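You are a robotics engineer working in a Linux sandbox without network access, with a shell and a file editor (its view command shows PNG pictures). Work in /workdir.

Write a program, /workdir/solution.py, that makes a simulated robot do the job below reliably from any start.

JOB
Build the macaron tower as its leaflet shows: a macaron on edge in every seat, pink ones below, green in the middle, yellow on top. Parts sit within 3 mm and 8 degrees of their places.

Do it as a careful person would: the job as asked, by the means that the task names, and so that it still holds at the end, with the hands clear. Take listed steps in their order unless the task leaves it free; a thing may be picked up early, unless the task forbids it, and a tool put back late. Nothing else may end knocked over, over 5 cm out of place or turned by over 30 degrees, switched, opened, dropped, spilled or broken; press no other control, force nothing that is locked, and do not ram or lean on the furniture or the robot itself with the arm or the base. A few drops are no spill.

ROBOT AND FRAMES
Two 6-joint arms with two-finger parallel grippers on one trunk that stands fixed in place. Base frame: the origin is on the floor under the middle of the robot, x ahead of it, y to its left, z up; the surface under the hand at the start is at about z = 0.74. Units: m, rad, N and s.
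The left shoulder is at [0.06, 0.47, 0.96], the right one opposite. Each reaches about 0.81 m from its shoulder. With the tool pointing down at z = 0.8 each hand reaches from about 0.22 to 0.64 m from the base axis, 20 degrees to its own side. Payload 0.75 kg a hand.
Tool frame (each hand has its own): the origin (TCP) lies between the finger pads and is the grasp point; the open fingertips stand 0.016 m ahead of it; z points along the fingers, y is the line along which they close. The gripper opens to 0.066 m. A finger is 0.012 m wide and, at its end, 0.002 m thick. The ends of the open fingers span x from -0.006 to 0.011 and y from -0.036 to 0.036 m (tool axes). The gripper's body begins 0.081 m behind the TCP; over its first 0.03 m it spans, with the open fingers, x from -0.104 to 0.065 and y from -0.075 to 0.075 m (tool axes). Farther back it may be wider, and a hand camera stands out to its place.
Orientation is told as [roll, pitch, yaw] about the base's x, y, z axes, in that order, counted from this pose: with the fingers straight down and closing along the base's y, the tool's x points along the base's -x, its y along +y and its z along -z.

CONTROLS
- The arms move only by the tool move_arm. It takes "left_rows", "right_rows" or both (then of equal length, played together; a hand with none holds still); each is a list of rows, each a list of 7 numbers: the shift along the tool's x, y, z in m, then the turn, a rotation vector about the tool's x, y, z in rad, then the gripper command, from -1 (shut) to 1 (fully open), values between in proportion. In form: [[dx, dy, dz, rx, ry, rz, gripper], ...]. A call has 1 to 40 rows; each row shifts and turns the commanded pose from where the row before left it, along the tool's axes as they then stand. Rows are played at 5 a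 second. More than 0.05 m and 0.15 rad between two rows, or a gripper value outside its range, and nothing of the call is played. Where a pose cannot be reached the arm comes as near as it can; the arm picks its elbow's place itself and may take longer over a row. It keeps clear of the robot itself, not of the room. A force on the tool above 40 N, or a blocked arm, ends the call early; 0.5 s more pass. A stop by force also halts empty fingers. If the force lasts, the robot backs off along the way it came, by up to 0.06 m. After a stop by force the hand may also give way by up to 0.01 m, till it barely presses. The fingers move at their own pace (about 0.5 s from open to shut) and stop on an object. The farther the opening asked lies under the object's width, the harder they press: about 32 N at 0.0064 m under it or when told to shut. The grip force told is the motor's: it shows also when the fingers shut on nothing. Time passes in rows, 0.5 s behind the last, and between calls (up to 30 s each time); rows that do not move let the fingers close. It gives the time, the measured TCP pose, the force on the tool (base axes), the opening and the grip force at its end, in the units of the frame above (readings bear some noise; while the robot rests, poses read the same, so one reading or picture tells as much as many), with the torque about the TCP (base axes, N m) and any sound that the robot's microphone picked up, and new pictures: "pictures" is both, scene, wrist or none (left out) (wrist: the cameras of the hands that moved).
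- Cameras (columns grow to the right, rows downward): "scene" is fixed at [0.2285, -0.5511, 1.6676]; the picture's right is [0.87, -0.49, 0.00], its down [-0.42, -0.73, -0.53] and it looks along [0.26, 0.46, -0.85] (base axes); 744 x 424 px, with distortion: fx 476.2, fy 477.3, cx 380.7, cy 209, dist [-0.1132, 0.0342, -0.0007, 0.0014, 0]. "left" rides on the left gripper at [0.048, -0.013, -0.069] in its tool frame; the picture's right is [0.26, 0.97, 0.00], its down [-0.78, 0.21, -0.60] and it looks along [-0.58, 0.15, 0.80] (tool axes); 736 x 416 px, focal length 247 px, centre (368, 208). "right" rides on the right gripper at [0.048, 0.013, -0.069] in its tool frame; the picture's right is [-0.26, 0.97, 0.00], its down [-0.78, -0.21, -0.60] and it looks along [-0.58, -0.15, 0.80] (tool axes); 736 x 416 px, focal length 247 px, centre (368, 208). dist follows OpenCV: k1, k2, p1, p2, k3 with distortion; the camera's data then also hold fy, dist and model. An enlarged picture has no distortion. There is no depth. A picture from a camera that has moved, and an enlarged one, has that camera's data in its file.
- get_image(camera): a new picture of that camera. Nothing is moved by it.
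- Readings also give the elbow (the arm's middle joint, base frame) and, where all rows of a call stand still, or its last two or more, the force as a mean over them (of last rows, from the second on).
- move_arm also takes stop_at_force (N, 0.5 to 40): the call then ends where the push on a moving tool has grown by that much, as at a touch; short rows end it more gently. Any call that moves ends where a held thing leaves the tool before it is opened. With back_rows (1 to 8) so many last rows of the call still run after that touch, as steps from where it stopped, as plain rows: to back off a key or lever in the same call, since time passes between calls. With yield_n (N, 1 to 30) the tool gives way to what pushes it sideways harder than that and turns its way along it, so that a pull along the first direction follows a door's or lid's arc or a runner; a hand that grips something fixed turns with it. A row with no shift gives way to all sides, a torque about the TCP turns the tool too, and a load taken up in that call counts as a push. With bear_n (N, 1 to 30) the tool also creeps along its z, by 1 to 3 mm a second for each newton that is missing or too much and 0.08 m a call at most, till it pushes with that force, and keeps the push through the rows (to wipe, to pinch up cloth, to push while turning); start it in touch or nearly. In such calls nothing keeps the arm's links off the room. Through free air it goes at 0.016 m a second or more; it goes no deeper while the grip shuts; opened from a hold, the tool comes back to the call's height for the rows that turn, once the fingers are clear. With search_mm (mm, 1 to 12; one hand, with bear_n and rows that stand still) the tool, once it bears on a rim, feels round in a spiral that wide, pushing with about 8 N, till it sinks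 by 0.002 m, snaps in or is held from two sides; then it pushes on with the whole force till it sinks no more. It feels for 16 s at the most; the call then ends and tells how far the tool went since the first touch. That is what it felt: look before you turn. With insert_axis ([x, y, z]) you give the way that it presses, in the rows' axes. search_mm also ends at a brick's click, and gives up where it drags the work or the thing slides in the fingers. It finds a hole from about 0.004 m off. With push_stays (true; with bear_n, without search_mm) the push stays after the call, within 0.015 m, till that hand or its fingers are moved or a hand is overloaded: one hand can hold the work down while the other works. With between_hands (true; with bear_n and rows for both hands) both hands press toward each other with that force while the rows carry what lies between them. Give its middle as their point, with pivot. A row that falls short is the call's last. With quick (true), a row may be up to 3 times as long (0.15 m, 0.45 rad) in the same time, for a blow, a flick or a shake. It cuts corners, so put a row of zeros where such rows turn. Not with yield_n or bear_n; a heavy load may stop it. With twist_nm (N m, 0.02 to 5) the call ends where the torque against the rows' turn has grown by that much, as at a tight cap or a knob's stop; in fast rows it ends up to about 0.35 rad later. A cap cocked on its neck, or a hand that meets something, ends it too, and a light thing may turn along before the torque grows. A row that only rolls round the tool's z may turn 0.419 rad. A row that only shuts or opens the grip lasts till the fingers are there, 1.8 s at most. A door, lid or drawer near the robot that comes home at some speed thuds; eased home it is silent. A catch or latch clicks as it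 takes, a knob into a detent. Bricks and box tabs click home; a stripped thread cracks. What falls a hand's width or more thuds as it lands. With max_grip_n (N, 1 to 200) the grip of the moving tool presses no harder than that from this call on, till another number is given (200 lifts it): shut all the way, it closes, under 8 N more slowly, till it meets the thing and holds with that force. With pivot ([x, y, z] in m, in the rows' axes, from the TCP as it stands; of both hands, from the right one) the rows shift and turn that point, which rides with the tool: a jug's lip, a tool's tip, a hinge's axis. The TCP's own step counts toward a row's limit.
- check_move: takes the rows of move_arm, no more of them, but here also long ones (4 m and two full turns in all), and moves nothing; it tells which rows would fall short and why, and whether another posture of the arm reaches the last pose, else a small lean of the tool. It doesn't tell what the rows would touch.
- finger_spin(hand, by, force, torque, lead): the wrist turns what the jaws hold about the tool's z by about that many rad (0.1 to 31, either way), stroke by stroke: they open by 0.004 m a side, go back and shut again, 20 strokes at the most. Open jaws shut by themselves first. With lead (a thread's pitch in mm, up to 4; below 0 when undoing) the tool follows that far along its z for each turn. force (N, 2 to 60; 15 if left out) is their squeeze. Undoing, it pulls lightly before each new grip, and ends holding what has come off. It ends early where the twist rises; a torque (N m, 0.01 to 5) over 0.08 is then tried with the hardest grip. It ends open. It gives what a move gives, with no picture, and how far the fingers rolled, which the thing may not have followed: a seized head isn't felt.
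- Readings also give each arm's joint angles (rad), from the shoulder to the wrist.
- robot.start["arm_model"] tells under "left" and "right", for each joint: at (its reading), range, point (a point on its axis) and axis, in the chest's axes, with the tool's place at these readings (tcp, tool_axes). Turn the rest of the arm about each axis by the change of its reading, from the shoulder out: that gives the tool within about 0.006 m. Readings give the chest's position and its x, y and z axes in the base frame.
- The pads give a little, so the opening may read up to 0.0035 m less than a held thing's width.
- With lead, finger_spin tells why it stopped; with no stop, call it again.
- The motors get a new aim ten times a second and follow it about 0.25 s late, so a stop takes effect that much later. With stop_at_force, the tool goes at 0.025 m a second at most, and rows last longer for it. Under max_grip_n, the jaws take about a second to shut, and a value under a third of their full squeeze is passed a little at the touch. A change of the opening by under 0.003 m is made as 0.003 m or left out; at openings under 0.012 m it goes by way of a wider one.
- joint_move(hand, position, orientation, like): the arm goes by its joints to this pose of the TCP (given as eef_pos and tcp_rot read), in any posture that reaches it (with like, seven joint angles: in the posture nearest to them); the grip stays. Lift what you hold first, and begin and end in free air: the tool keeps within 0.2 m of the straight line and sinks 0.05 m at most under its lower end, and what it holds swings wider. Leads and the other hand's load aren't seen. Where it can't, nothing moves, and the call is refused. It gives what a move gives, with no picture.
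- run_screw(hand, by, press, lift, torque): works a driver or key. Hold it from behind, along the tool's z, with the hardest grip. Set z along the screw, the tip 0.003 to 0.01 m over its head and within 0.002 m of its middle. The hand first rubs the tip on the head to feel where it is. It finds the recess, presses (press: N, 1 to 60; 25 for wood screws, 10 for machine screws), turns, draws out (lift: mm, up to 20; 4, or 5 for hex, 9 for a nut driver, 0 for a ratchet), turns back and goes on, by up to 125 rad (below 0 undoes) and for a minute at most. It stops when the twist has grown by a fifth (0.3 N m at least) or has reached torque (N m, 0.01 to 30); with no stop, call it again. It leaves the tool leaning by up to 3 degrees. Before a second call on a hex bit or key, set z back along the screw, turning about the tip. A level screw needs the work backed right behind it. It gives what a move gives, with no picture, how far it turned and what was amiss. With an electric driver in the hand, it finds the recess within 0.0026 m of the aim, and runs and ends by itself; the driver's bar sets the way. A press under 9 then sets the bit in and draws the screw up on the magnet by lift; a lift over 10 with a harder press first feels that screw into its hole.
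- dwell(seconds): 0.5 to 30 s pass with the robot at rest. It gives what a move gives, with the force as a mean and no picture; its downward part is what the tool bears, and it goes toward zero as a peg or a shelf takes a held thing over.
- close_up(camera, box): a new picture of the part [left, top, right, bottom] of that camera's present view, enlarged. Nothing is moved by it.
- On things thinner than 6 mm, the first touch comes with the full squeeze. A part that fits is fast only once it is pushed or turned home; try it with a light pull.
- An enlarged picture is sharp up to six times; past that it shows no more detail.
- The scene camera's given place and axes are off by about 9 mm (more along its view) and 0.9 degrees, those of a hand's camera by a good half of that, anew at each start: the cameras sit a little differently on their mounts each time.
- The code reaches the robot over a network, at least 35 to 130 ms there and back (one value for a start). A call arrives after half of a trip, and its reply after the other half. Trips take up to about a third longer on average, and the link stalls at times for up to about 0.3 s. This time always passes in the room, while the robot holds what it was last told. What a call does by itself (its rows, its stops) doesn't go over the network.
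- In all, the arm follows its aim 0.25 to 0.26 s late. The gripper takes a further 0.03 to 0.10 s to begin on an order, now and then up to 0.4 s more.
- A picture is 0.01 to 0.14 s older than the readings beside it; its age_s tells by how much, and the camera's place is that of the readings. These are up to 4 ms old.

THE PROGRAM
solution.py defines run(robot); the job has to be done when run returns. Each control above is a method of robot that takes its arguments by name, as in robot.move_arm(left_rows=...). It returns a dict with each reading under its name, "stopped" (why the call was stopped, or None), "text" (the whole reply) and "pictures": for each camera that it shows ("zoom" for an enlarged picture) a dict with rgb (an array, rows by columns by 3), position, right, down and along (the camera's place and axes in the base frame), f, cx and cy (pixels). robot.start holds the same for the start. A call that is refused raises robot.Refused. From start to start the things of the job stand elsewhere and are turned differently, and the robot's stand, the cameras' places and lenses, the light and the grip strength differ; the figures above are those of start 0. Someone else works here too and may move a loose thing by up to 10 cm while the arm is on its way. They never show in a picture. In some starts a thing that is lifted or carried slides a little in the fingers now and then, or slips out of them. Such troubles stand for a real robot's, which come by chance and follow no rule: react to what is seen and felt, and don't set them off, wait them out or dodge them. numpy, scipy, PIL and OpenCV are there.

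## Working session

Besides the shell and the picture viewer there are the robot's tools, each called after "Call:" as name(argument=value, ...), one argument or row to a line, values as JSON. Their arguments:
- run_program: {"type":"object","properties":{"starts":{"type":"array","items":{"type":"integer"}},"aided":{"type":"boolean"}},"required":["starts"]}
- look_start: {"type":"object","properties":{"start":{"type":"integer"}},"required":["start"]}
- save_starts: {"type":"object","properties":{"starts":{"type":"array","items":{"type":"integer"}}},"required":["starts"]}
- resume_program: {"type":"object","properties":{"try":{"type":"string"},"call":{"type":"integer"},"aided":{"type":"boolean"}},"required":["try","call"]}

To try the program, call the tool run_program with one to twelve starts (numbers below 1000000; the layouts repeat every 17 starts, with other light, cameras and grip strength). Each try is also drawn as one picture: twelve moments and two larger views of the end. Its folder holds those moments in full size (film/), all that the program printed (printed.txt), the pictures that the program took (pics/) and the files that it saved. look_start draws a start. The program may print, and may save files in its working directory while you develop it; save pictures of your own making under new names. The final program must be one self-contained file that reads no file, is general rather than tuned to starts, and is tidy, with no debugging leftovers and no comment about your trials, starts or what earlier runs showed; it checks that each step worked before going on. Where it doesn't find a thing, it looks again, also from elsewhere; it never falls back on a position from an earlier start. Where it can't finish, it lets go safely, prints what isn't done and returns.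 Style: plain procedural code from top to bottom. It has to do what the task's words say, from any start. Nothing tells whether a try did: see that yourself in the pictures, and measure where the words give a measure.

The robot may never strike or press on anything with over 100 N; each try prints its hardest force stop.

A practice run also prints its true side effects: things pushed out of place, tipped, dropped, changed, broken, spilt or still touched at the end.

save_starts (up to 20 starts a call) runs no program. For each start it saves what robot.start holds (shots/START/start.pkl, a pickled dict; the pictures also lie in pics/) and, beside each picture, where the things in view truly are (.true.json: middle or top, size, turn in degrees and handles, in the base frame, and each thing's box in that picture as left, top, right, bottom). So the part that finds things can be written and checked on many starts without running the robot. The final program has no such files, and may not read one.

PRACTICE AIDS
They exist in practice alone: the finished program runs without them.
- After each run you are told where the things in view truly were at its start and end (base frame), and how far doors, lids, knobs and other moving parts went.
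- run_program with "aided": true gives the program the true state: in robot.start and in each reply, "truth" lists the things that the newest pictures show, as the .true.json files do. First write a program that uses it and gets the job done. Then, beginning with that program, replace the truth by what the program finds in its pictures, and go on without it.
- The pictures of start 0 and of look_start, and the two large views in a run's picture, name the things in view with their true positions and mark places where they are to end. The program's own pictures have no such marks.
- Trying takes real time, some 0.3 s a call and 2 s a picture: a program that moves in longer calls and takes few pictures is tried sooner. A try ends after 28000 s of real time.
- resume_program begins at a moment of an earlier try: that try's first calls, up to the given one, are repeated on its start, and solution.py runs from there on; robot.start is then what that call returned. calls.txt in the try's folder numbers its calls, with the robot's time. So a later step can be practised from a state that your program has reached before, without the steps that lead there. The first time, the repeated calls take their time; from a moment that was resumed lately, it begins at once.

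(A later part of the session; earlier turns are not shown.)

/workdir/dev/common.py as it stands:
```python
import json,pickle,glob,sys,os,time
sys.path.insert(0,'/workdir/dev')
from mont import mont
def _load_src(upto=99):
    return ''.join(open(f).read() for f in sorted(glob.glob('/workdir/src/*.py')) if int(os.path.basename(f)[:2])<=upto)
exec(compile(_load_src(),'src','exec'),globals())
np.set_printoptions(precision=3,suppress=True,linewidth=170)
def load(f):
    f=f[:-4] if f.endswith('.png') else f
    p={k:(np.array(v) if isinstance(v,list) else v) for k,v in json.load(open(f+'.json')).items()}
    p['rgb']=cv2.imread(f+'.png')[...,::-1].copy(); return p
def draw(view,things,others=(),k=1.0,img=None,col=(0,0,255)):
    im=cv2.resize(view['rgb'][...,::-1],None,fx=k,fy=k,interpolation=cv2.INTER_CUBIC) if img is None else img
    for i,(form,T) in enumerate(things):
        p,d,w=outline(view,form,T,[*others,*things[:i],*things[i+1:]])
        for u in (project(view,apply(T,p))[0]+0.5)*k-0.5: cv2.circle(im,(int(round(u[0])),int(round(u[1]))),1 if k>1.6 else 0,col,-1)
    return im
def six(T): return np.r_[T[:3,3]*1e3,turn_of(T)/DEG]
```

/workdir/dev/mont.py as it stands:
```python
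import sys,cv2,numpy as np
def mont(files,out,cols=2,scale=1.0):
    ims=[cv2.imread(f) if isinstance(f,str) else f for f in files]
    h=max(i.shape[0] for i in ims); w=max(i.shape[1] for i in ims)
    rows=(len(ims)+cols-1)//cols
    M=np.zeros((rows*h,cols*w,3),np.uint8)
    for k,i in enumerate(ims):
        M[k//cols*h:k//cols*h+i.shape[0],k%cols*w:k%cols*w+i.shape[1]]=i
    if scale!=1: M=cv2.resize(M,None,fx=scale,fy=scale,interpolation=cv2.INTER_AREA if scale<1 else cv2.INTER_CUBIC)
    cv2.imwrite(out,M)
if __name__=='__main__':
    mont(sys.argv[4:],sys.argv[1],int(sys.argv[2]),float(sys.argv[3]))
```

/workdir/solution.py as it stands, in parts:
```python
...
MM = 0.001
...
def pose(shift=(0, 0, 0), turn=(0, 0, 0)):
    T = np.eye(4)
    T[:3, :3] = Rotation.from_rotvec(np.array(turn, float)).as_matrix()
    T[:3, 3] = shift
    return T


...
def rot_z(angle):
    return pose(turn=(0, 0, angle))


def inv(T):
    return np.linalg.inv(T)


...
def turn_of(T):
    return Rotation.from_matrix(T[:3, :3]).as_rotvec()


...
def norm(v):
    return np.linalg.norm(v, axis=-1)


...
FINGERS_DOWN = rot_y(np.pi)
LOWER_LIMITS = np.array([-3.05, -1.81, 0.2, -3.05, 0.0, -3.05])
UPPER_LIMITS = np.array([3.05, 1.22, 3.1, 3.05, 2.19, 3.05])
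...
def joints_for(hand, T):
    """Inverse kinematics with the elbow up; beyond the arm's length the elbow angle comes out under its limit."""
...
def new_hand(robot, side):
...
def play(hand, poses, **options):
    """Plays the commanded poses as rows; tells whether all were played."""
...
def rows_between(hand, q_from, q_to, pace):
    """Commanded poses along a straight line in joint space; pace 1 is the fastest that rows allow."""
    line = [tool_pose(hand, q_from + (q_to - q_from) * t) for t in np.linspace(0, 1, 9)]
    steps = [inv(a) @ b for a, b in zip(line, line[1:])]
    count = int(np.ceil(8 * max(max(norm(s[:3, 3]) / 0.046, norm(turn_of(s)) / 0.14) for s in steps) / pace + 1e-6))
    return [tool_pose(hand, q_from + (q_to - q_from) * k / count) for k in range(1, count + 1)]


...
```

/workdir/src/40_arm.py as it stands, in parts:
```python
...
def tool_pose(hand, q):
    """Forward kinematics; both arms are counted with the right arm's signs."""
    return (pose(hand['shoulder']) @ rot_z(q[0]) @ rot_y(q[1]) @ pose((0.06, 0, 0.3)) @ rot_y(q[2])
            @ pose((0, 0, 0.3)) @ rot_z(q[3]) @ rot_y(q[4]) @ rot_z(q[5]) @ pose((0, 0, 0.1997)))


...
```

```bash
cd /workdir/dev && cat > an7.py <<'EOF'
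from common import *
L=pickle.load(open('/workdir/runs/%s/log.pkl'%sys.argv[1],'rb'))
prev=None
for l in L[:int(sys.argv[2])]:
    h={'shoulder':np.zeros(3)}
    e=(tool_pose(h,l['q'])-tool_pose(h,l['goal']))[:3,3]*1e3
    dq=(l['q']-prev['q'])*1e3 if prev else 0*l['q']
    f=lambda v:' '.join('%6.1f'%x for x in v)
    print(l['side'][0],l['tag'].ljust(7),'e',f(e),'| dq',f(dq[[0,1,2,4]].clip(-99,99)),'| lag',f((l['q']-l['c'])*1e3),'| err',f((l['q']-l['goal'])[[0,1,2,4]]*1e3))
    prev=l
EOF
python3 an7.py 010_start4 110
```

```text
l park 0  e   -0.3   -3.3    1.6 | dq   -0.0   -0.0    0.0    0.0 | lag  -10.2   10.3   -7.3   -8.6   -2.4  -10.3 | err   -5.2   -6.7    0.7   -8.4
r park 0  e   -0.5    1.5    4.7 | dq   99.0   -5.2   -5.9   12.0 | lag    5.9    5.4  -13.4    6.8    9.6    8.4 | err    0.9  -11.6   -5.4    3.6
l big 0   e   -1.5    1.6   -1.7 | dq  -99.0   99.0  -99.0   99.0 | lag   -3.3   -4.9   10.8  -16.6   -1.9   -2.0 | err    6.9    0.1    5.8    1.1
l down 0  e   -0.6    1.0   -0.7 | dq   -1.4   12.5   62.0  -79.7 | lag    6.3   -5.9   -2.9  -16.1   -3.9   12.9 | err    1.3   -1.0    4.4   -1.5
l down 1  e   -1.5   -0.7   -1.3 | dq   -0.6    1.6   -0.8    1.1 | lag    7.0   -5.4   14.4  -13.6   -3.2   11.6 | err    0.7    0.6    3.6   -0.3
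l down 2  e    0.6   -0.3    0.2 | dq   -0.4    0.6   -6.5    0.9 | lag    7.3    3.7   11.6  -16.9   -2.3    3.0 | err    0.3    1.2   -2.9    0.6
l down 3  e   -0.9   -1.4   -1.1 | dq   -0.4   -0.6    5.3   -3.3 | lag    1.9   11.0   -0.5  -14.0   -5.6    2.4 | err   -0.1    0.6    2.4   -2.8
l down 4  e    0.4   -0.2   -0.4 | dq    0.4    0.5   -3.0    1.1 | lag    2.3    3.9   10.9  -17.5   -3.5    3.7 | err    0.2    1.1   -0.6   -1.7
l dwell   e    1.1   -0.4    0.1 | dq   -0.2    0.7   -3.0    0.7 | lag    2.0    4.6    7.9  -16.4   -2.8    3.2 | err    0.0    1.8   -3.6   -1.0
l fix 0   e    1.2   -1.3   -2.9 | dq   -1.7   -1.9    7.7   -2.3 | lag    8.7   20.2   -5.9  -12.8   -7.0    6.5 | err    1.4    9.2   -5.4   -3.2
l fix 1   e    0.7   -0.6    0.1 | dq   -2.3   -8.4    3.5    1.3 | lag    7.8   21.1   -7.8  -16.5   -5.5    6.0 | err   -0.9    0.8   -1.9   -1.9
l fix 2   e   -0.3   -1.4    0.1 | dq    0.6   -1.0    1.4    0.9 | lag   -3.6   21.0   -8.4  -12.1   -5.7    6.7 | err   -0.3   -0.1   -0.6   -1.0
l fix 3   e    0.0   -0.2    0.1 | dq    0.1   -0.5    1.1   -0.3 | lag    1.9    7.2    1.8  -16.9   -5.9    5.3 | err   -0.2   -0.6    0.5   -1.2
l in1 0   e   -1.3   -1.8   -1.0 | dq    0.4   12.0   15.8  -18.6 | lag   -4.9   -0.3  -12.8  -14.2    3.5    7.6 | err   -1.3    5.1   -4.4    7.4
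l in2 0   e   -0.6    0.4   -0.8 | dq    3.3    0.6   29.4  -38.6 | lag   -4.4   -1.8   -7.6  -17.4   -0.9    7.8 | err    0.5   -1.5    5.2   -4.3
l in2 1   e    0.1   -1.5    1.1 | dq    0.2    0.7   -8.7    6.0 | lag    2.4   -2.6    7.4  -14.8   -3.8    4.9 | err    0.7   -0.8   -3.5    1.7
l in2 2   e   -0.4    0.1    0.1 | dq   -0.0    0.2    3.9   -0.4 | lag    2.3   -3.1   -7.2  -19.4   -1.1    6.9 | err    0.7   -0.5    0.4    1.2
l out 0   e   -1.3   -2.1   -1.8 | dq   -6.1  -10.9  -45.1   58.8 | lag    5.7   24.3    8.1  -15.2   -4.0    3.6 | err   -2.1    3.4    0.6   -0.2
l up 0    e    0.8    0.7   -1.1 | dq   -2.7  -20.7  -99.0   99.0 | lag    7.5   24.7   10.9  -18.8  -10.0   -3.2 | err    1.8    0.4    2.8   -6.0
l big 0   e   -4.7   -2.4    3.9 | dq  -99.0  -99.0   99.0  -99.0 | lag   -1.4   16.8   -8.7   -2.0    4.1    8.9 | err   -8.9   -7.9   -1.5    5.0
l down 0  e    2.3    0.7    1.7 | dq    6.7   35.6   42.0  -84.7 | lag   -5.9  -10.3   -2.9   -1.7   -5.9   -4.2 | err   -1.5   -7.2    5.8  -10.0
l down 1  e    0.1    0.8   -1.2 | dq    0.6   10.0   -6.1   12.9 | lag   -6.8   -7.4   10.6    3.1   -7.2   -3.1 | err   -0.9    2.8   -0.3    2.9
l down 2  e   -0.2    1.0   -0.4 | dq    0.7   -0.5   -2.2    5.3 | lag   -6.9   19.2    1.3    5.6    2.3    2.8 | err   -0.1    2.3   -2.5    8.2
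l down 3  e   -0.5   -0.4    2.1 | dq    0.5   -5.3   -0.2   -3.3 | lag   -3.8   16.2   -5.6    1.4    7.2    1.9 | err    0.3   -3.0   -2.8    4.9
l down 4  e    0.7   -1.3    1.6 | dq    0.7    0.5    1.4   -9.4 | lag   -3.1   -9.9   -7.0   -4.7    2.7    4.3 | err    1.1   -2.5   -1.3   -4.5
l fix 0   e    0.3    1.0    0.2 | dq    2.0    0.7    4.9    4.8 | lag   -7.9  -11.2   -6.0    2.1   -4.9   -1.8 | err   -1.0   -1.3    1.0    2.2
l fix 1   e    0.8    1.7   -1.1 | dq    3.2    2.9   -0.1    1.0 | lag   -5.7   -9.5    3.2    4.5    5.9   -5.1 | err    2.2    1.7    0.9    3.2
l fix 2   e    0.2    0.4   -0.6 | dq   -0.1   -0.4   -0.9   -2.4 | lag    0.8   17.4    2.3    1.1    6.7   -0.6 | err    2.1    1.2    0.0    0.8
l fix 3   e    0.2    0.3   -0.3 | dq   -0.1   -0.1   -0.9    1.0 | lag    2.8   18.5    1.4   -1.2    2.7   -0.7 | err    2.0    1.1   -0.9    1.8
l fix 4   e    1.3   -0.7    1.4 | dq    0.4   -2.3   -2.2   -3.0 | lag    5.2   17.4   -0.8   -3.3   -0.2    1.2 | err    2.4   -1.2   -3.1   -1.2
l in1 0   e    1.2   -1.1    0.1 | dq   -1.3   18.5    7.8  -22.4 | lag    6.6   -6.0  -12.0   -2.0    7.7   -1.3 | err    1.4    3.5   -6.0    1.0
l in2 0   e   -0.4   -0.0    0.4 | dq   -2.1    8.9   17.7  -26.6 | lag    6.1   -8.0  -10.1   -2.0    6.3   -1.1 | err   -0.5   -2.0    1.9   -1.4
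l in2 1   e    0.3   -0.5   -0.2 | dq   -0.1    3.5   -3.5    0.6 | lag   -0.5   -6.6    8.9    0.4   -0.1   -0.3 | err   -0.6    1.5   -1.7   -0.8
l in2 2   e    0.1   -0.0   -0.4 | dq   -0.5   -0.3    1.1    0.9 | lag   -0.9   18.5  -10.6    2.0    0.7   -1.5 | err   -1.1    1.2   -0.5    0.0
l out 0   e   -0.1   -0.6    0.7 | dq    0.1  -29.3  -30.3   63.0 | lag   -7.2   21.6    1.2    2.8    3.8   -1.3 | err   -1.5    3.0   -7.7    8.7
l up 0    e    1.2    1.1    0.2 | dq    5.9  -60.8  -45.2   96.0 | lag   -3.8   16.7    8.1   -0.1   -4.0   -0.6 | err    3.4   -4.9    6.9   -7.9
l big 0   e   -0.9   -1.3   -1.9 | dq   99.0   99.0  -99.0   99.0 | lag   -3.2   -1.1    5.3  -12.8   -0.6   11.6 | err    0.6    5.4   -2.8    3.5
l down 0  e    0.3   -2.0    0.5 | dq    2.0    1.4   72.9  -86.4 | lag   -5.5   -1.5  -12.6  -15.4    2.7   10.5 | err   -2.3   -0.3   -1.9   -3.6
l down 1  e   -0.5   -0.3    0.0 | dq    2.2    1.0    0.7    6.3 | lag   -5.6    8.2  -13.7  -17.9    2.1    1.8 | err   -0.1    0.6   -1.2    2.7
l down 2  e    0.4    1.2    0.0 | dq    0.2    0.7   -0.5    0.5 | lag    0.3    8.9  -15.4  -11.9    5.9    1.9 | err    0.1    1.3   -1.7    3.2
l down 3  e   -1.8   -1.8   -0.8 | dq   -0.3   -1.1    3.4   -2.4 | lag   -0.0   16.9  -13.8   -9.0    6.7    0.7 | err   -0.3    0.3    1.7    0.8
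l down 4  e    0.6   -1.1   -0.4 | dq    0.6    1.3   -3.6   -4.1 | lag    0.6    9.3    3.3  -16.2    1.1    2.6 | err    0.3    1.6   -2.0   -3.3
l fix 0   e    0.4   -0.8    0.1 | dq    2.0   -1.1   -0.5    0.3 | lag   -5.6    6.7    4.1  -18.8   -2.4   -0.2 | err    0.0   -1.0    0.8   -4.5
l fix 1   e    0.2    1.5   -0.7 | dq    0.4    2.4   -0.1    6.3 | lag    0.7   -0.0   -4.1  -12.9   -0.6    0.0 | err    0.5    1.4    0.8    1.8
l fix 2   e   -0.2    0.3   -1.1 | dq   -0.3    0.4    0.3   -1.7 | lag    0.4   18.7   -3.8   -8.6    3.1   -1.0 | err    0.1    1.8    1.0    0.1
l fix 3   e   -0.5   -0.3   -0.5 | dq    0.3   -1.5   -0.0   -0.0 | lag    0.7   19.1    5.1  -14.5    3.1    0.5 | err    0.5    0.4    1.0    0.1
l fix 4   e    0.6   -1.0    0.4 | dq    0.0    1.7   -6.3    1.5 | lag    0.7   11.6   -0.1  -17.1    4.6    1.0 | err    0.5    2.1   -5.2    1.6
l in1 0   e    0.9    0.1    1.2 | dq    0.3    1.2   26.2  -29.0 | lag   -6.6   -0.9  -16.3  -12.1    7.0    1.1 | err   -1.0   -0.9   -2.5    0.3
l in2 0   e   -1.1   -0.1   -0.4 | dq    3.2    1.9   32.7  -33.3 | lag   -6.2   -5.0   -8.4  -12.5    1.4    2.3 | err    0.4   -4.0    7.9   -5.6
l in2 1   e   -2.1    0.6   -1.9 | dq   -0.1    5.9   -3.7    9.8 | lag    0.2   -3.1    4.1  -15.3    3.6    2.0 | err    0.3    1.8    4.2    4.3
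l in2 2   e   -1.1    0.5   -1.8 | dq   -0.3    0.5   -1.4   -2.7 | lag   -0.1   21.5    7.0  -15.7    3.0    2.9 | err   -0.0    2.4    2.8    1.6
l out 0   e    0.4   -1.0   -0.4 | dq   -7.0   -9.3  -57.7   60.5 | lag    3.1   24.6    3.2  -10.6    4.4    1.4 | err   -3.0    3.1   -3.7    0.8
l up 0    e    1.2    2.1   -0.6 | dq   -0.3  -13.1  -99.0   99.0 | lag    7.7   21.4   10.4  -11.1   -4.4   -0.6 | err    4.6   -3.2    7.1   -8.9
l big 0   e    1.2   -2.2    1.4 | dq  -99.0   99.0  -99.0  -34.2 | lag    3.2    2.2   -4.9   -1.4    6.1  -11.5 | err   -4.5    5.3  -15.2    3.1
l down 0  e    1.5   -1.8    1.8 | dq   -0.5    1.8   79.0  -84.7 | lag   -2.3    1.8  -14.4    0.7    1.9   -5.3 | err   -0.8   -0.4   -6.0   -4.3
l down 1  e   -0.7    1.7    1.6 | dq    2.9   -0.9    3.5   16.9 | lag   -4.1   10.4  -16.9   -2.5    8.2    4.2 | err    2.1   -1.2   -2.5   12.7
l down 2  e    1.8    3.1   -1.6 | dq    0.6    1.3    7.4  -12.2 | lag    5.9    1.9  -12.0   -6.4    2.3   -6.0 | err    2.7    0.1    4.9    0.5
l down 3  e    0.4   -0.8    2.4 | dq   -5.4    0.4  -14.3    6.4 | lag    3.3   12.1  -14.3    3.5   12.1   -0.6 | err   -2.6    0.5   -9.5    6.8
l down 4  e   -1.1   -1.5    2.8 | dq    0.3    0.8   -2.1    4.3 | lag   -6.5   12.9  -23.6    0.7   13.5   -2.0 | err   -2.4    1.2  -11.5   11.2
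l fix 0   e    0.5    0.5   -0.1 | dq    5.5    1.1   14.2  -19.7 | lag   -6.8   -1.9  -16.7   -2.1    6.5   -6.0 | err   -0.3   -3.8    6.9   -7.0
l fix 1   e   -0.4    1.7   -4.8 | dq    0.2   10.5   -2.7    7.1 | lag   -1.9    4.9  -10.1    4.8    8.3   -0.9 | err   -0.1    6.7    4.2    0.1
l fix 2   e   -0.4   -1.4   -2.5 | dq    0.5   -0.3   -7.0   -3.0 | lag   -1.4   27.8  -13.0   -2.1    4.5    1.4 | err    0.3    6.4   -2.8   -2.9
l fix 3   e   -0.4   -0.6   -1.5 | dq   -0.4   -2.5    1.0    2.7 | lag   -1.9   31.7  -18.5   -5.3    8.1   -0.6 | err   -0.1    3.9   -1.8   -0.2
l fix 4   e    0.1   -0.8    0.6 | dq   -0.2   -3.7   -0.6   -0.3 | lag   -2.1   31.9  -20.9   -6.7    6.8   -0.0 | err   -0.3    0.2   -2.4   -0.5
l in1 0   e    1.0    0.0    0.6 | dq    0.0    4.0   22.7  -27.0 | lag    4.6    4.3  -22.1   -3.6    5.3   -0.6 | err    1.3   -0.6   -1.2   -1.2
l in2 0   e   -0.1    1.5   -0.0 | dq   -1.2    2.6   28.2  -26.0 | lag    6.2    0.6  -15.0   -4.5    3.8   -2.0 | err    1.6   -3.7    7.1   -1.5
l in2 1   e   -1.6    0.8   -2.9 | dq   -3.8    6.8   -2.4    1.7 | lag    4.0    3.6   -8.3   -2.6    6.1   -2.9 | err   -2.2    3.1    4.6    0.2
l in2 2   e   -0.3    0.1   -1.5 | dq    0.9   -1.9   -1.7   -3.6 | lag   -8.1   33.1   -5.3   -2.0    2.5   -2.1 | err   -1.3    1.2    3.0   -3.4
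l out 0   e    1.4   -0.4   -0.1 | dq    4.5  -11.5  -51.6   57.7 | lag   -8.4   34.1   -7.5    0.3    4.4   -0.2 | err   -0.2    1.0   -2.1   -3.7
l up 0    e    0.9    0.2    1.9 | dq    7.7  -13.4  -99.0   99.0 | lag   -7.8   28.5   -4.0    0.7   -0.4   -0.8 | err    0.5   -5.6    3.5   -4.8
l big 0   e   -1.4   -0.1    0.9 | dq   99.0  -99.0   99.0  -99.0 | lag   -8.6   21.1   -6.4   -9.0   -1.6    6.8 | err   -0.8   -7.4    8.6   -5.4
l down 0  e   -0.6   -1.5    4.2 | dq    8.5   28.6   28.3  -58.4 | lag   -8.5   -4.1   -9.2  -18.1    3.6    6.8 | err    0.1   -7.7   -2.8    5.2
l down 1  e    0.9    0.5   -0.3 | dq    0.4    8.8    2.5   -7.3 | lag   -1.7   -3.0   -9.5  -14.4    1.4   -1.8 | err    0.5    1.1   -0.3   -2.1
l down 2  e   -1.6   -1.6   -0.8 | dq   -0.7    0.7   -0.7    5.6 | lag   -2.4   22.9   -7.8  -11.0    3.0   -3.2 | err   -0.1    1.8   -1.0    3.4
l down 3  e   -0.5   -0.5    0.8 | dq    0.2   -3.4    0.7   -1.5 | lag   -2.2   21.2   -9.8  -18.4    3.3   -2.7 | err    0.1   -1.7   -0.3    1.9
l down 4  e    1.2    0.4    0.6 | dq   -0.7    0.2    1.4   -6.6 | lag   -2.9   -4.4   -5.8  -11.3   -1.5   -4.1 | err   -0.6   -1.4    1.1   -4.7
l dwell   e    1.0    0.9   -0.3 | dq    0.5    0.8    1.9   -1.1 | lag   -2.4   -3.6   -3.9  -10.6   -2.6   -2.3 | err   -0.1   -0.6    3.0   -5.8
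l fix 0   e    0.9   -0.0   -0.7 | dq   -2.5   -2.6    7.2   -1.8 | lag    4.7   23.9  -11.9  -10.5    1.4    2.7 | err    0.7    2.7   -2.0   -1.7
l fix 1   e    0.1   -0.4   -0.2 | dq   -1.5   -0.9   -0.3    3.3 | lag    4.0   25.6  -14.2  -10.9    4.7    3.6 | err   -0.7    1.7   -2.3    1.6
l fix 2   e   -0.8    0.9    0.1 | dq    2.2   -6.2    9.0   -5.1 | lag   -7.1   21.1   -7.4  -12.5   -0.4    1.1 | err    1.4   -4.4    6.7   -3.6
l fix 3   e   -1.3    1.3   -2.3 | dq    1.2    4.6    0.7    0.3 | lag    6.6   -4.3    3.5  -15.1   -0.3    3.6 | err    2.6    0.1    7.4   -3.3
l fix 4   e   -0.6   -0.7   -0.5 | dq   -5.0    4.4  -13.3   11.9 | lag    4.2   12.9   -2.4  -10.9    8.3    2.0 | err   -2.4    4.5   -5.8    8.6
l in1 0   e    0.9   -0.3    0.2 | dq    5.2    9.7   13.3  -30.5 | lag   -7.0   -1.9  -12.3  -10.0    5.7    2.5 | err    0.1    2.4   -4.9    2.4
l in2 0   e   -0.8   -0.2    0.3 | dq    1.6    7.3   19.9  -28.1 | lag   -8.1   -4.6   -8.7  -11.1    3.9    3.3 | err   -1.1   -2.7    3.6   -1.8
l in2 1   e   -0.8    0.1   -1.9 | dq    0.3    5.7   -1.7    1.0 | lag   -8.8   -1.5   -0.5  -10.7    5.4    2.9 | err   -0.7    3.1    1.9   -0.7
l in2 2   e    1.4    0.9   -0.2 | dq    5.1   -3.2   -1.0   -5.3 | lag   -4.5   21.0    0.4  -13.5    0.1    2.8 | err    4.4   -0.1    0.9   -6.0
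l out 0   e   -0.1   -1.0   -3.2 | dq   -9.9  -22.6  -23.1   49.2 | lag    4.8   25.0    4.8  -16.7   -2.2    1.1 | err    0.6    4.0    4.4  -10.5
l up 0    e   -1.4    0.2    0.5 | dq  -13.7  -51.7  -67.4   99.0 | lag    3.9   20.9    9.6  -11.7   -1.9   -0.9 | err   -0.9   -4.1    4.8    0.2
l big 0   e    0.0   -1.6    0.6 | dq  -99.0  -56.6   99.0  -99.0 | lag   -3.0   23.2  -13.6    2.9    5.1  -15.9 | err   -6.9    2.3   -4.9    1.2
l down 0  e   -1.4   -1.0    0.7 | dq    5.9   37.3   31.0  -70.2 | lag   -9.3   -4.3  -11.4    5.9    2.3  -10.3 | err   -4.8   -2.8    2.3   -2.9
l down 1  e    1.0   -0.7    0.5 | dq    8.1    4.6   -7.3    4.9 | lag   -5.9   -2.5    4.6   -0.1    0.1    6.5 | err    3.3    1.8   -5.0    2.0
l down 2  e    3.1    0.2    0.6 | dq    0.2    1.3   -2.0    1.7 | lag    0.6   26.3  -18.4   -4.1    6.1   -3.7 | err    3.5    3.1   -7.0    3.8
l down 3  e    1.6    0.9    0.3 | dq   -0.6   -5.4   10.0   -8.0 | lag    3.6   23.9  -15.4    3.1    1.9   -4.6 | err    3.0   -2.3    3.0   -4.2
l down 4  e    0.7   -0.8    0.3 | dq   -1.2    2.9   -5.1    2.2 | lag    5.4   -1.8    2.5   -0.5   -1.8   -2.0 | err    1.8    0.6   -2.1   -1.9
l fix 0   e   -0.2    0.4    0.4 | dq   -6.0   -1.8   -0.2    7.6 | lag    5.0   23.0   -6.5   -3.1    1.1    0.2 | err   -0.4   -0.9   -0.0    2.9
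l fix 1   e    0.2   -0.3    0.5 | dq   -1.4    0.1   -0.2   -3.6 | lag   -2.3   -2.6   -6.6    3.2    1.1   -0.3 | err   -1.8   -0.8   -0.2   -0.7
l fix 2   e    0.2    0.6   -1.4 | dq    1.8    4.2   -0.2    2.4 | lag   -5.9    0.7   -6.8    2.1    2.7    1.5 | err    0.0    3.4   -0.4    1.6
l fix 3   e   -0.2    0.2   -0.6 | dq   -0.3   -1.9    0.1   -0.2 | lag   -0.7   24.5   -6.7    2.3    2.6    0.6 | err   -0.3    1.5   -0.3    1.5
l fix 4   e   -0.3    0.4    0.1 | dq    0.0   -1.7    0.2    1.5 | lag   -0.7   24.3   -6.6   -0.3    4.1    0.7 | err   -0.3   -0.2   -0.1    3.0
l in1 0   e   -1.0    0.5    1.2 | dq    0.8   12.7    8.6  -22.6 | lag   -6.8   -3.1  -13.9   -1.9    4.8    0.2 | err   -0.8   -3.8    1.5    3.6
l in2 0   e   -0.1    0.7    0.6 | dq    3.3   17.8    7.1  -26.3 | lag   -5.7   -5.9  -11.4   -4.5    5.0   -0.0 | err    1.1   -2.8    2.5    0.2
l in2 1   e   -0.7   -0.1   -0.5 | dq   -2.4    4.7   -3.9    2.7 | lag    3.7   -4.0    1.1   -1.7    5.9    0.0 | err   -1.3    1.9   -1.4    2.9
l in2 2   e   -0.4   -1.5    1.6 | dq   -0.8   -4.9    0.8   -5.8 | lag   -7.8   21.3  -11.9   -1.8    2.1   -0.3 | err   -2.1   -3.0   -0.6   -2.9
l out 0   e   -0.3    0.7   -0.2 | dq   -1.2  -36.8   -8.0   49.2 | lag    3.5   18.1    7.2    0.4   -4.0   -3.1 | err   -0.2   -3.2    6.1   -5.0
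l up 0    e   -0.3    0.1    0.6 | dq   -5.9  -63.5  -47.4   99.0 | lag    3.4   15.9    8.6    1.1   -4.6   -9.8 | err   -0.1   -2.2    1.4   -0.6
l big 0   e   -1.2   -0.7    0.8 | dq   99.0   54.1  -31.9   37.1 | lag   -6.4   -6.2    9.0   -9.4   -1.6    5.9 | err    1.4   -2.2    0.4    3.0
l down 0  e   -2.4    0.5   -1.2 | dq    3.9   39.1   34.6  -65.8 | lag   -4.1   -5.9   -8.5  -15.8    7.6   -1.8 | err    2.3    0.3    3.4    5.5
l down 1  e    1.6    0.7   -0.7 | dq   -1.0    1.5   -3.5  -10.8 | lag    4.7    6.8    8.9  -10.9    2.3    2.0 | err    1.3    1.8   -0.1   -5.3
l down 2  e   -0.6    0.8   -0.6 | dq   -1.5   -0.1   -0.6   10.7 | lag    4.5   17.7   -0.6   -7.3    3.8    1.9 | err   -0.2    1.7   -0.7    5.4
l down 3  e   -0.1    0.3   -0.4 | dq    0.5   -0.6    0.3   -3.8 | lag    0.5   18.8   -0.2   -7.3    3.9    3.3 | err    0.3    1.1   -0.4    1.6
```

```bash
cd /workdir && cat > dev/e7.py <<'EOF'

import pickle
def nudge(hand, q_goal, pace=0.2,rest=1):
    q = joints_for(hand, hand['read'])
    moving = np.abs(q_goal - q) > [0.001, 0.001, 0.0015, 0.003, 0.003, 0.006]
    way = (q_goal > q).astype(int)
    lag = np.where(moving, hand['lag'][way, range(6)], hand['lag'].mean(0))
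    poses = [tool_pose(hand,q-lag)]+rows_between(hand, q - lag, q_goal - lag, pace)
    played = play(hand, poses+poses[-1:]*rest)
    if played:
        hand['lag'][way, range(6)] += 0.7*moving * (joints_for(hand, hand['read']) - q_goal)
    return played
def run(robot):
    H={s:new_hand(robot,s) for s in ('left','right')}; LOG=[]
    def rec(h,tag,goal):
        LOG.append(dict(tag=tag,side=h['side'],q=joints_for(h,h['read']),c=joints_for(h,h['command']),goal=goal,t=h['reply']['clock'],f=h['reply'][h['side']+'_force']))
    def settle(h,T,tag,n=4,pace=0.04,rest=1):
        g=joints_for(h,T)
        for i in range(n):
            nudge(h,g,pace,rest); rec(h,'%s %d'%(tag,i),g); pace=0.04
            if norm((h['read']-T)[:3,3])<0.6*MM: break
    rng=np.random.default_rng(0)
    for s,sg in (('left',1),('right',-1)):
        h=H[s]; settle(h,pose((0.3,0.35*sg,1.0))@FINGERS_DOWN,'park',1,0.9)
    for s,sg in (('left',1),('right',-1)):
        h=H[s]
        for k in range(10):
            while True:
                c=(0.34,0.04*sg) if k%2 else (0.46,0.27*sg)
                T=pose((c[0]+rng.uniform(-0.08,0.08),c[1]+rng.uniform(-0.06,0.06),rng.uniform(0.9,0.95)),np.r_[rng.uniform(-0.15,0.15,2),0])@rot_z(rng.uniform(-3,3))@FINGERS_DOWN
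                q=joints_for(h,T@pose((0,0,0.045)))
                if (q>LOWER_LIMITS+0.25).all() and (q<UPPER_LIMITS-0.08).all(): break
            settle(h,T,'big',1,0.9)
            T=T@pose((0,0,0.025)); settle(h,T,'down',pace=0.06)
            T=T@pose(rng.normal(0,1.2*MM,3)); settle(h,T,'fix')
            for i in range(3): T=T@pose((0,0,0.006)); settle(h,T,'in%d'%i,1)
            T=T@pose((0,0,-0.02)); settle(h,T,'out',1,0.06)
            T=T@pose((0,0,-0.04)); settle(h,T,'up',1,0.5)
        settle(h,pose((0.3,0.35*sg,1.0))@FINGERS_DOWN,'park',1,0.9)
    pickle.dump(LOG,open('log.pkl','wb'))
EOF
cat src/*.py dev/e7.py > solution.py
```

```text
(no output)
```

Call:
run_program(
  starts=[4],
  aided=true,
)

```text
start 4: the program ran to its end; ended at 520 s after 274 calls; force stops 0; side effects: none; picture: runs/011_start4/film.png
truly, at the start (base frame, m): tower base middle [0.535, 0.028, 0.78], turned 102.0 degrees; middle tier middle [0.739, 0.259, 0.774], turned 90.0 degrees; top tier middle [0.616, -0.228, 0.779], turned -131.0 degrees; macaron middle [0.384, 0.33, 0.768], turned 169.0 degrees; macaron middle [0.364, 0.228, 0.768], turned 169.0 degrees; macaron middle [0.419, 0.271, 0.768], turned 169.0 degrees; macaron middle [0.474, 0.313, 0.768], turned 169.0 degrees; macaron middle [0.464, 0.262, 0.768], turned 169.0 degrees; macaron middle [0.392, -0.273, 0.768], turned -170.0 degrees; macaron middle [0.428, -0.214, 0.768], turned -170.0 degrees; macaron middle [0.446, -0.316, 0.768], turned -170.0 degrees; macaron middle [0.491, -0.309, 0.768], turned -170.0 degrees; macaron middle [0.374, 0.279, 0.768], turned 169.0 degrees; macaron middle [0.41, 0.22, 0.768], turned 169.0 degrees; macaron middle [0.455, 0.211, 0.768],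 turned 169.0 degrees; macaron middle [0.383, -0.222, 0.768], turned -170.0 degrees
truly, at the end (base frame, m): tower base middle [0.535, 0.028, 0.78], turned 102.0 degrees; middle tier middle [0.739, 0.259, 0.774], turned 90.0 degrees; top tier middle [0.616, -0.228, 0.779], turned -131.0 degrees; macaron middle [0.384, 0.33, 0.768], turned 169.0 degrees; macaron middle [0.364, 0.228, 0.768], turned 169.0 degrees; macaron middle [0.419, 0.271, 0.768], turned 169.0 degrees; macaron middle [0.464, 0.262, 0.768], turned 169.0 degrees; macaron middle [0.392, -0.273, 0.768], turned -170.0 degrees; macaron middle [0.428, -0.214, 0.768], turned -170.0 degrees; macaron middle [0.446, -0.316, 0.768], turned -170.0 degrees; macaron middle [0.491, -0.309, 0.768], turned -170.0 degrees; macaron middle [0.374, 0.279, 0.768], turned 169.0 degrees; macaron middle [0.41, 0.22, 0.768], turned 169.0 degrees; macaron middle [0.455, 0.211, 0.768], turned 169.0 degrees; macaron middle [0.383, -0.222, 0.768], turned -170.0 degrees; macaron middle [0.437, -0.265, 0.768], turned -170.0 degrees
```

```bash
cd /workdir/dev && python3 an7.py 011_start4 62
```

```text
l park 0  e   -0.8   -1.3    1.8 | dq   -0.0   -0.0    0.0    0.0 | lag   -3.0    5.1   -3.2  -10.6   -2.1   -0.6 | err    2.0  -11.9    4.8   -8.1
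r park 0  e   -2.9    0.8    3.5 | dq   99.0   -6.5   -0.0    9.6 | lag    9.6   -1.1   -3.5    4.0    7.5   12.7 | err    4.6  -18.1    4.5    1.5
l big 0   e   -2.5   -0.9   -2.0 | dq  -99.0   99.0  -99.0   99.0 | lag   -4.3   -3.3    9.5  -12.9   -0.3   -5.4 | err   -0.7    1.7    4.5    2.7
l down 0  e    0.3   -1.4    1.1 | dq    6.0   11.7   54.6  -77.9 | lag   -2.9   -3.9   -8.9  -19.1    2.2    0.4 | err    1.2   -0.1   -4.3    1.9
l down 1  e   -0.4   -0.1   -1.3 | dq   -1.2    0.3    8.5   -6.6 | lag    5.0    2.6   -3.5  -17.6   -4.4   -0.2 | err   -0.0    0.2    4.2   -4.7
l down 2  e   -0.8   -1.3   -0.8 | dq    0.8   -0.6   -1.3    1.1 | lag    1.6    2.0   11.1  -15.5   -4.6    1.9 | err    0.8   -0.4    2.9   -3.5
l down 3  e    0.4   -0.1    1.3 | dq   -0.1    0.0   -7.0    7.6 | lag    1.5    2.0    6.2  -18.5    0.4    1.2 | err    0.7   -0.4   -4.0    4.0
l fix 0   e    1.3   -0.7   -3.3 | dq   -0.9    2.2    6.6   -4.9 | lag    7.9   19.8  -11.7  -13.5    0.8    6.8 | err    2.9   11.1   -6.9   -0.9
l fix 1   e    0.8    0.7   -2.8 | dq   -0.2   -2.3    2.6    2.1 | lag    9.7   25.3  -13.9  -19.2    1.4    7.3 | err    2.7    8.8   -4.3    1.2
l fix 2   e   -1.7   -1.7   -0.1 | dq   -4.0   -9.0    4.9    1.9 | lag    7.5   22.5  -12.0  -15.4    3.3   13.1 | err   -1.3   -0.1    0.6    3.1
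l fix 3   e    0.5    0.0    0.1 | dq    0.4    0.1   -0.9   -5.0 | lag   -4.1    9.3   -2.7  -15.7   -0.8   16.0 | err   -0.9   -0.0   -0.3   -1.9
l in0 0   e   -1.3   -1.3   -0.9 | dq    0.6    7.7   12.0  -10.7 | lag   -5.1   -0.4  -14.5  -11.8    5.3    8.9 | err   -1.3    3.5   -2.3    5.6
l in1 0   e   -0.2    0.2   -1.2 | dq    2.2    2.3   18.0  -25.9 | lag   -4.8   -0.2  -11.5  -15.8    1.4    9.3 | err   -0.1    1.3    2.2   -2.3
l in2 0   e   -1.1   -1.2    0.9 | dq    0.8    0.9   11.6  -13.7 | lag   -5.1   -3.3  -11.4  -13.1    3.9    8.0 | err   -0.3   -2.7    0.8    1.8
l out 0   e    0.5   -1.4    0.6 | dq   -6.0  -11.7  -49.2   58.0 | lag    5.0   23.0    4.3  -15.1   -1.1    6.4 | err   -2.9    0.4   -3.1   -0.3
l up 0    e   -1.3   -2.7    0.4 | dq   -4.3  -18.6  -99.0   99.0 | lag    5.3   22.3    4.0   -8.9    0.7    2.1 | err   -0.6   -0.5   -1.2    1.7
l big 0   e   -0.3   -1.6    1.6 | dq  -99.0  -99.0   99.0  -99.0 | lag   -0.8   23.0  -18.0    4.6    6.7    1.3 | err   -6.2    0.5   -6.4    3.3
l down 0  e    0.1    1.0   -0.2 | dq    6.2   32.7   44.5  -73.7 | lag   -4.3   -4.1  -12.7    3.7    4.9   -6.6 | err    0.6   -1.6    3.3   -0.8
l down 1  e    1.7    0.3    0.5 | dq   -0.1    1.5   -4.7   -0.0 | lag   -1.2   -3.8    3.0    1.7    1.9   -3.9 | err    0.5   -0.2   -1.4   -0.8
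l down 2  e    0.0   -0.2    0.6 | dq    0.0   -0.3    0.0    2.3 | lag   -1.2    9.1   -6.5    1.3    4.1   -2.1 | err    0.5   -0.5   -1.3    1.5
l down 3  e    1.2    0.7    0.7 | dq    0.2   -0.4    0.2    0.6 | lag   -1.0    8.7   -6.3   -0.7    4.7   -1.0 | err    0.8   -0.8   -1.2    2.1
l fix 0   e   -0.2    0.6   -0.2 | dq    2.8   -0.8    6.0   -4.3 | lag   -5.1    8.5  -11.5    3.9    4.9   -4.7 | err   -0.5   -1.1    2.3   -0.2
l fix 1   e    0.3    0.2   -0.1 | dq   -0.2    0.3   -0.7   -2.0 | lag   -2.6   -4.5    4.9   -2.3    0.4   -5.5 | err   -0.7   -0.8    1.6   -2.2
l in0 0   e    0.1    0.6    1.7 | dq    0.2    3.5    9.9  -16.3 | lag   -2.2  -10.8   -7.9    6.3    2.8   -4.9 | err   -0.3   -6.5    4.2   -2.1
l in1 0   e   -1.0    0.5   -0.6 | dq    0.9   16.5    3.7  -11.3 | lag   -1.2   -8.3   -8.2    0.2    6.3   -1.5 | err    0.7    0.6    1.0    2.9
l in2 0   e    3.5    0.5    0.3 | dq   -0.2   11.5    0.5  -18.7 | lag   -1.3   -6.1  -13.4    1.4    5.7    0.9 | err    0.6    2.4   -4.9    0.3
l out 0   e    1.4    0.3    3.0 | dq    2.0  -38.5  -21.3   57.7 | lag    0.3   17.9    1.4    4.0    3.9    4.9 | err    2.2   -4.9   -3.1    3.7
l up 0    e    0.4    0.7    1.4 | dq   -0.5  -54.4  -51.6   99.0 | lag    1.8   12.9    7.5    1.8   -2.2    0.8 | err    0.6   -6.5    5.1   -4.9
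l big 0   e    0.1   -0.8   -2.4 | dq   99.0   99.0  -99.0   99.0 | lag   -1.5    0.0    2.2  -15.0    0.4   10.9 | err    3.4    6.8   -3.7    1.1
l down 0  e    0.3   -0.4   -0.5 | dq    2.8   -0.3   77.8  -85.7 | lag   -1.3    5.8   -9.9  -15.5    0.3   11.7 | err    1.2   -0.6    2.1   -5.4
l down 1  e   -0.1   -0.1    0.8 | dq   -0.1    0.9   -5.4    9.7 | lag    2.7    6.6   -0.1  -17.8    4.4    3.3 | err    1.1    0.2   -3.4    4.3
l down 2  e   -0.4    0.1    0.9 | dq   -0.1    0.1   -0.3    2.2 | lag    3.4    6.7  -14.2  -19.9    8.4    3.2 | err    1.1    0.3   -3.7    6.5
l down 3  e    1.0    1.5    0.3 | dq    0.3   -0.9    3.8   -7.5 | lag    4.4    5.8  -12.9  -13.2    5.4    4.9 | err    1.4   -0.6    0.2   -1.0
l fix 0   e   -0.7   -3.7   -0.9 | dq   -0.6    5.5   -7.1    0.9 | lag   -0.3    1.4   -2.7  -11.3    2.7    1.0 | err   -1.5    3.4   -3.7   -1.7
l fix 1   e    0.2   -0.6   -1.0 | dq    0.7   -0.5    2.2    0.9 | lag   -2.4   17.8  -14.4  -15.3    3.7    2.2 | err   -0.8    2.9   -1.4   -0.7
l fix 2   e    0.1   -0.4   -0.9 | dq    0.3   -0.7    0.9   -0.2 | lag    0.4   19.1   -8.3  -11.5    3.5    2.4 | err   -0.5    2.2   -0.5   -0.9
l fix 3   e   -0.0   -0.4   -0.8 | dq   -0.1   -0.4    0.3    0.1 | lag    0.3   20.2   -8.0  -11.5    3.6    2.4 | err   -0.6    1.8   -0.2   -0.8
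l in0 0   e    0.2   -1.2    0.0 | dq    1.6    0.7   15.7  -21.0 | lag   -2.4    9.8  -14.3  -15.1    2.4    3.8 | err   -0.2   -0.2   -0.3   -3.3
l in1 0   e    0.3   -0.2    2.1 | dq    0.6    2.0   10.4   -9.4 | lag   -3.2   -0.9  -19.3  -13.6    9.1    5.4 | err   -0.8   -1.3   -5.2    5.6
l in2 0   e   -0.7   -0.3    0.5 | dq    0.0    1.1   24.4  -26.6 | lag   -4.9   -4.2  -13.2   -8.8    4.6    5.4 | err   -2.0   -3.7    4.6   -2.7
l out 0   e   -0.9    1.0   -3.7 | dq   -0.7   -5.7  -44.0   54.6 | lag    5.4   20.3   10.1   -7.9   -6.3    1.4 | err    1.3    0.7   11.7   -9.4
l up 0    e    0.0    1.0   -0.3 | dq   -6.8   -6.5  -99.0   99.0 | lag    7.5   21.0    6.3  -12.2   -1.1    0.7 | err    2.5    0.8   -0.2    2.4
l big 0   e    1.9   -1.5    1.9 | dq  -99.0   99.0  -99.0  -46.4 | lag    5.5    0.3   -6.7   -1.9    7.6   -6.5 | err   -1.2    3.4  -13.2    2.1
l down 0  e    1.6   -0.7    1.6 | dq   -3.7    2.7   79.4  -82.4 | lag    5.3   -2.2  -18.2    1.9    4.0   -1.6 | err   -0.6   -1.4   -3.6   -3.0
l down 1  e   -0.1   -0.1   -0.4 | dq    0.3    3.4    1.3    4.9 | lag    0.3    0.2  -19.3    0.0    3.5   -0.9 | err   -0.2    2.0   -2.2    1.9
l fix 0   e    1.2   -0.9    1.3 | dq    2.6    9.0  -15.7    4.4 | lag   -5.4    4.5  -16.5   -2.1   12.8  -12.5 | err   -1.1    4.9  -13.7    7.9
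l fix 1   e    1.6   -1.2   -0.7 | dq    1.8    0.8    5.4   -9.2 | lag   -4.4   26.4  -27.0    0.6    9.1   -5.8 | err    0.7    5.7   -8.3   -1.3
l fix 2   e   -0.2    2.5   -2.8 | dq    0.0   -4.5   15.7    1.9 | lag    1.2   25.9  -17.1   -1.9    4.5    3.6 | err    0.8    1.2    7.4    0.6
l fix 3   e   -0.1    1.3   -0.0 | dq   -0.4   -0.6   -8.5    5.9 | lag    0.8   26.2  -13.5    3.2   10.4    0.8 | err    0.4    0.7   -1.1    6.5
l in0 0   e    1.7   -0.1    1.5 | dq   -0.4    3.2    8.8  -21.3 | lag    6.5    3.9  -26.1   -2.0   12.4   -0.8 | err    1.0    0.8   -6.8    2.8
l in1 0   e   -0.4    0.0   -1.0 | dq   -3.7    1.3   26.3  -25.7 | lag    4.5    2.3  -18.5    5.4    5.9   -0.6 | err   -1.7   -1.3    5.6   -5.6
l in2 0   e   -0.9   -1.3    2.0 | dq    0.1    3.2    4.9   -9.4 | lag   -0.4    0.6  -22.7   -1.7    9.6   -1.1 | err   -0.6   -2.1   -2.6    2.0
l out 0   e   -0.1    4.4   -3.4 | dq    4.5   -8.9  -33.0   59.7 | lag   -4.2   26.4   -2.3   -1.9    1.9    0.7 | err    0.4    0.4   10.9    3.7
l up 0    e    0.7   -0.6    1.0 | dq    6.1    1.7  -99.0   99.0 | lag   -4.7   35.0  -24.7    1.9   15.1    4.5 | err   -0.3    8.8  -19.2   14.3
l big 0   e   -1.7   -1.1    2.1 | dq   99.0  -99.0   99.0  -99.0 | lag   -6.1   22.4  -13.6  -11.3    3.2    5.5 | err   -1.5  -10.0    8.4   -5.9
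l down 0  e   -1.4   -0.3    1.1 | dq    8.9   32.3   38.1  -66.0 | lag   -5.9   -5.3   -9.4  -14.0    1.9    2.3 | err   -0.3   -6.6    6.7   -3.0
l down 1  e   -1.9   -0.4   -2.1 | dq   -0.2    4.1    4.5   -6.5 | lag   -0.8   -5.8   -7.7  -18.2   -2.6    4.4 | err   -0.4   -2.5   11.3   -9.5
l down 2  e   -0.7    1.1   -5.1 | dq    0.0    9.1   -3.5    1.5 | lag   -0.8    1.5   -3.3  -11.7    2.9    6.4 | err   -0.4    6.6    7.8   -7.9
l down 3  e   -1.2   -2.1    0.1 | dq    0.2   -9.0   -5.0    3.8 | lag   -0.6   22.9   -2.9  -11.1    1.2   10.8 | err   -0.2   -2.5    2.8   -4.1
l fix 0   e    0.6   -0.5    1.5 | dq   -3.8   -4.8    6.4   -0.4 | lag    4.4   22.3  -14.4  -12.6    4.0    4.5 | err   -0.6   -1.4   -3.0    1.4
l fix 1   e   -0.6    0.6   -0.7 | dq   -0.1   -0.9    9.6   -6.4 | lag   -1.3   -2.9   -6.9   -7.1   -2.5   -4.1 | err   -0.7   -2.4    6.6   -5.1
l fix 2   e   -0.4   -0.6   -1.4 | dq    0.5    4.0   -4.7    1.6 | lag   -0.8   -0.6   -1.8  -13.5   -1.1    2.0 | err   -0.2    1.6    1.9   -3.5
```

```bash
cd /workdir && cat > dev/e8.py <<'EOF'

def run(robot):
    h=new_hand(robot,'right'); T=pose((0.42,-0.25,0.98))@FINGERS_DOWN
    play(h,rows_between(h,joints_for(h,h['command']),joints_for(h,T),0.9)); print(h['reply']['text'])
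    def rec(tag):
        q=joints_for(h,h['read']); c=joints_for(h,h['command']); r=h['reply']
        f=lambda v:' '.join('%6.1f'%x for x in v)
        print(tag,'%.1f'%r['clock'],'e',f((h['read']-h['command'])[:3,3]*1e3),'| rot',f(turn_of(h['read']@inv(h['command']))*1e3),'| lag',f((q-c)*1e3),'| q-joints',f((q-np.array(r['right_joint angles'])[[0,1,3,4,5,6]])*1e3))
    d=np.array([1,1,-1])*MM
    T=pose(15*d)@T; play(h,[T]); rec('15')
    for i in range(20): T=pose(0.5*d)@T; play(h,[T]); rec('.5')
    for i in range(6): play(h,[T]); rec('0 ')
    for i in range(12): T=pose(3*d)@T; play(h,[T]); rec('3 ')
    for i in range(8):
        P=[pose(k*0.5*d)@T for k in range(1,7)]; T=P[-1]; play(h,P); rec('3s')
EOF
cat src/*.py dev/e8.py > solution.py
```

```text
(no output)
```

Call:
run_program(
  starts=[4],
)

```text
start 4: the program ran to its end; ended at 45 s after 48 calls; force stops 0; side effects: none; picture: runs/012_start4/film.png
truly, at the start (base frame, m): tower base middle [0.535, 0.028, 0.78], turned 102.0 degrees; middle tier middle [0.739, 0.259, 0.774], turned 90.0 degrees; top tier middle [0.616, -0.228, 0.779], turned -131.0 degrees; macaron middle [0.384, 0.33, 0.768], turned 169.0 degrees; macaron middle [0.364, 0.228, 0.768], turned 169.0 degrees; macaron middle [0.419, 0.271, 0.768], turned 169.0 degrees; macaron middle [0.474, 0.313, 0.768], turned 169.0 degrees; macaron middle [0.464, 0.262, 0.768], turned 169.0 degrees; macaron middle [0.392, -0.273, 0.768], turned -170.0 degrees; macaron middle [0.428, -0.214, 0.768], turned -170.0 degrees; macaron middle [0.446, -0.316, 0.768], turned -170.0 degrees; macaron middle [0.491, -0.309, 0.768], turned -170.0 degrees; macaron middle [0.374, 0.279, 0.768], turned 169.0 degrees; macaron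 middle [0.41, 0.22, 0.768], turned 169.0 degrees; macaron middle [0.455, 0.211, 0.768], turned 169.0 degrees; macaron middle [0.383, -0.222, 0.768], turned -170.0 degrees
truly, at the end (base frame, m): tower base middle [0.535, 0.028, 0.78], turned 102.0 degrees; middle tier middle [0.739, 0.259, 0.774], turned 90.0 degrees; top tier middle [0.616, -0.228, 0.779], turned -131.0 degrees; macaron middle [0.384, 0.33, 0.768], turned 169.0 degrees; macaron middle [0.364, 0.228, 0.768], turned 169.0 degrees; macaron middle [0.419, 0.271, 0.768], turned 169.0 degrees; macaron middle [0.464, 0.262, 0.768], turned 169.0 degrees; macaron middle [0.392, -0.273, 0.768], turned -170.0 degrees; macaron middle [0.428, -0.214, 0.768], turned -170.0 degrees; macaron middle [0.446, -0.316, 0.768], turned -170.0 degrees; macaron middle [0.491, -0.309, 0.768], turned -170.0 degrees; macaron middle [0.374, 0.279, 0.768], turned 169.0 degrees; macaron middle [0.41, 0.22, 0.768], turned 169.0 degrees; macaron middle [0.455, 0.211, 0.768], turned 169.0 degrees; macaron middle [0.383, -0.222, 0.768], turned -170.0 degrees; macaron middle [0.437, -0.265, 0.768], turned -170.0 degrees
   3.0    2.0 | lag   -5.8   -6.5    7.5    3.4    0.5   -8.5 | q-joints   -0.4   -3.6    5.8    0.4   -2.2    0.8
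3  26.8 e    0.1   -3.4    0.6 | rot    2.0    3.0    2.0 | lag   -7.4   -5.7    7.3    3.4   -0.1  -10.2 | q-joints   -0.3   -3.8    4.2    0.4   -2.3    1.0
3  27.5 e   -0.3   -3.1    0.4 | rot    2.0    3.0    2.0 | lag   -6.4   -6.2    8.9    3.4   -1.3   -9.1 | q-joints   -0.4   -2.3    4.8    0.4   -4.5   -0.2
3  28.3 e   -0.1   -2.2    0.4 | rot    2.0    3.0    2.0 | lag   -5.0   -3.9    5.2    3.4    0.2   -7.7 | q-joints    0.7   -1.7    1.7    0.4   -1.9    2.0
3  29.0 e   -0.0   -2.8    0.3 | rot    2.0    3.0    2.0 | lag   -6.1   -4.8    7.0    3.4   -0.8   -8.8 | q-joints   -0.6   -3.2    3.5    0.4   -1.3    0.6
3  29.8 e   -0.1   -3.2    1.2 | rot    2.0    3.0    2.0 | lag   -6.6   -6.7    7.2    3.4    0.9   -9.3 | q-joints   -0.4   -1.5    2.2    0.4   -0.7    1.9
3  30.6 e    0.6   -3.0    0.8 | rot    2.0    3.0    2.0 | lag   -7.0   -3.9    3.9    3.4    1.4   -9.7 | q-joints    0.9   -1.9    2.8    0.4   -1.9    1.2
3  31.3 e   -0.0   -3.4    1.7 | rot    2.0    3.0    2.0 | lag   -6.9   -7.4    6.9    3.4    1.9   -9.6 | q-joints    0.6   -2.4    3.2    0.4   -1.8    0.9
3s 33.1 e   -0.1   -2.8    0.2 | rot    2.0    5.0    2.0 | lag   -6.2   -4.1    6.4    4.5    0.8   -9.1 | q-joints   -1.1   -1.9    3.4    1.5   -1.8    2.0
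3s 34.8 e    0.1   -2.9    1.1 | rot    2.0    3.0    4.0 | lag   -6.1   -5.7    6.2    3.4    0.9  -10.8 | q-joints   -0.4   -3.1    4.3    0.4   -3.2   -0.0
3s 36.6 e    0.2   -2.7    1.1 | rot    2.0    3.0    4.0 | lag   -5.8   -5.0    5.1    3.4    1.3  -10.5 | q-joints    1.5   -4.7    5.6    0.4   -4.9   -0.2
3s 38.4 e    0.4   -2.2    0.3 | rot    2.0    5.0    4.0 | lag   -5.6   -1.4    1.5    4.5    3.0  -10.5 | q-joints   -0.8   -3.1    4.5    1.5   -1.8   -0.6
3s 40.1 e    0.8   -2.3    1.2 | rot    2.0    3.0    2.0 | lag   -5.7   -2.4    0.1    3.4    3.6   -8.3 | q-joints    0.6   -3.7    5.0    0.4   -3.3    2.0
3s 41.9 e    0.6   -2.4    0.6 | rot    2.0    3.0    2.0 | lag   -5.6   -2.9    3.1    3.4    1.1   -8.2 | q-joints    0.2   -1.6    3.9    0.4   -4.3    1.6
3s 43.6 e    1.0   -2.8    1.1 | rot    2.0    3.0    2.0 | lag   -6.6   -2.9    1.5    3.4    2.8   -9.2 | q-joints   -0.3   -4.6    7.3    0.4   -4.7    2.1
3s 45.4 e    0.3   -2.7    0.4 | rot    2.0    5.0    2.0 | lag   -6.1   -3.2    4.6    4.5    1.7   -8.9 | q-joints   -0.3   -2.5    2.4    1.5   -1.2   -0.1
```

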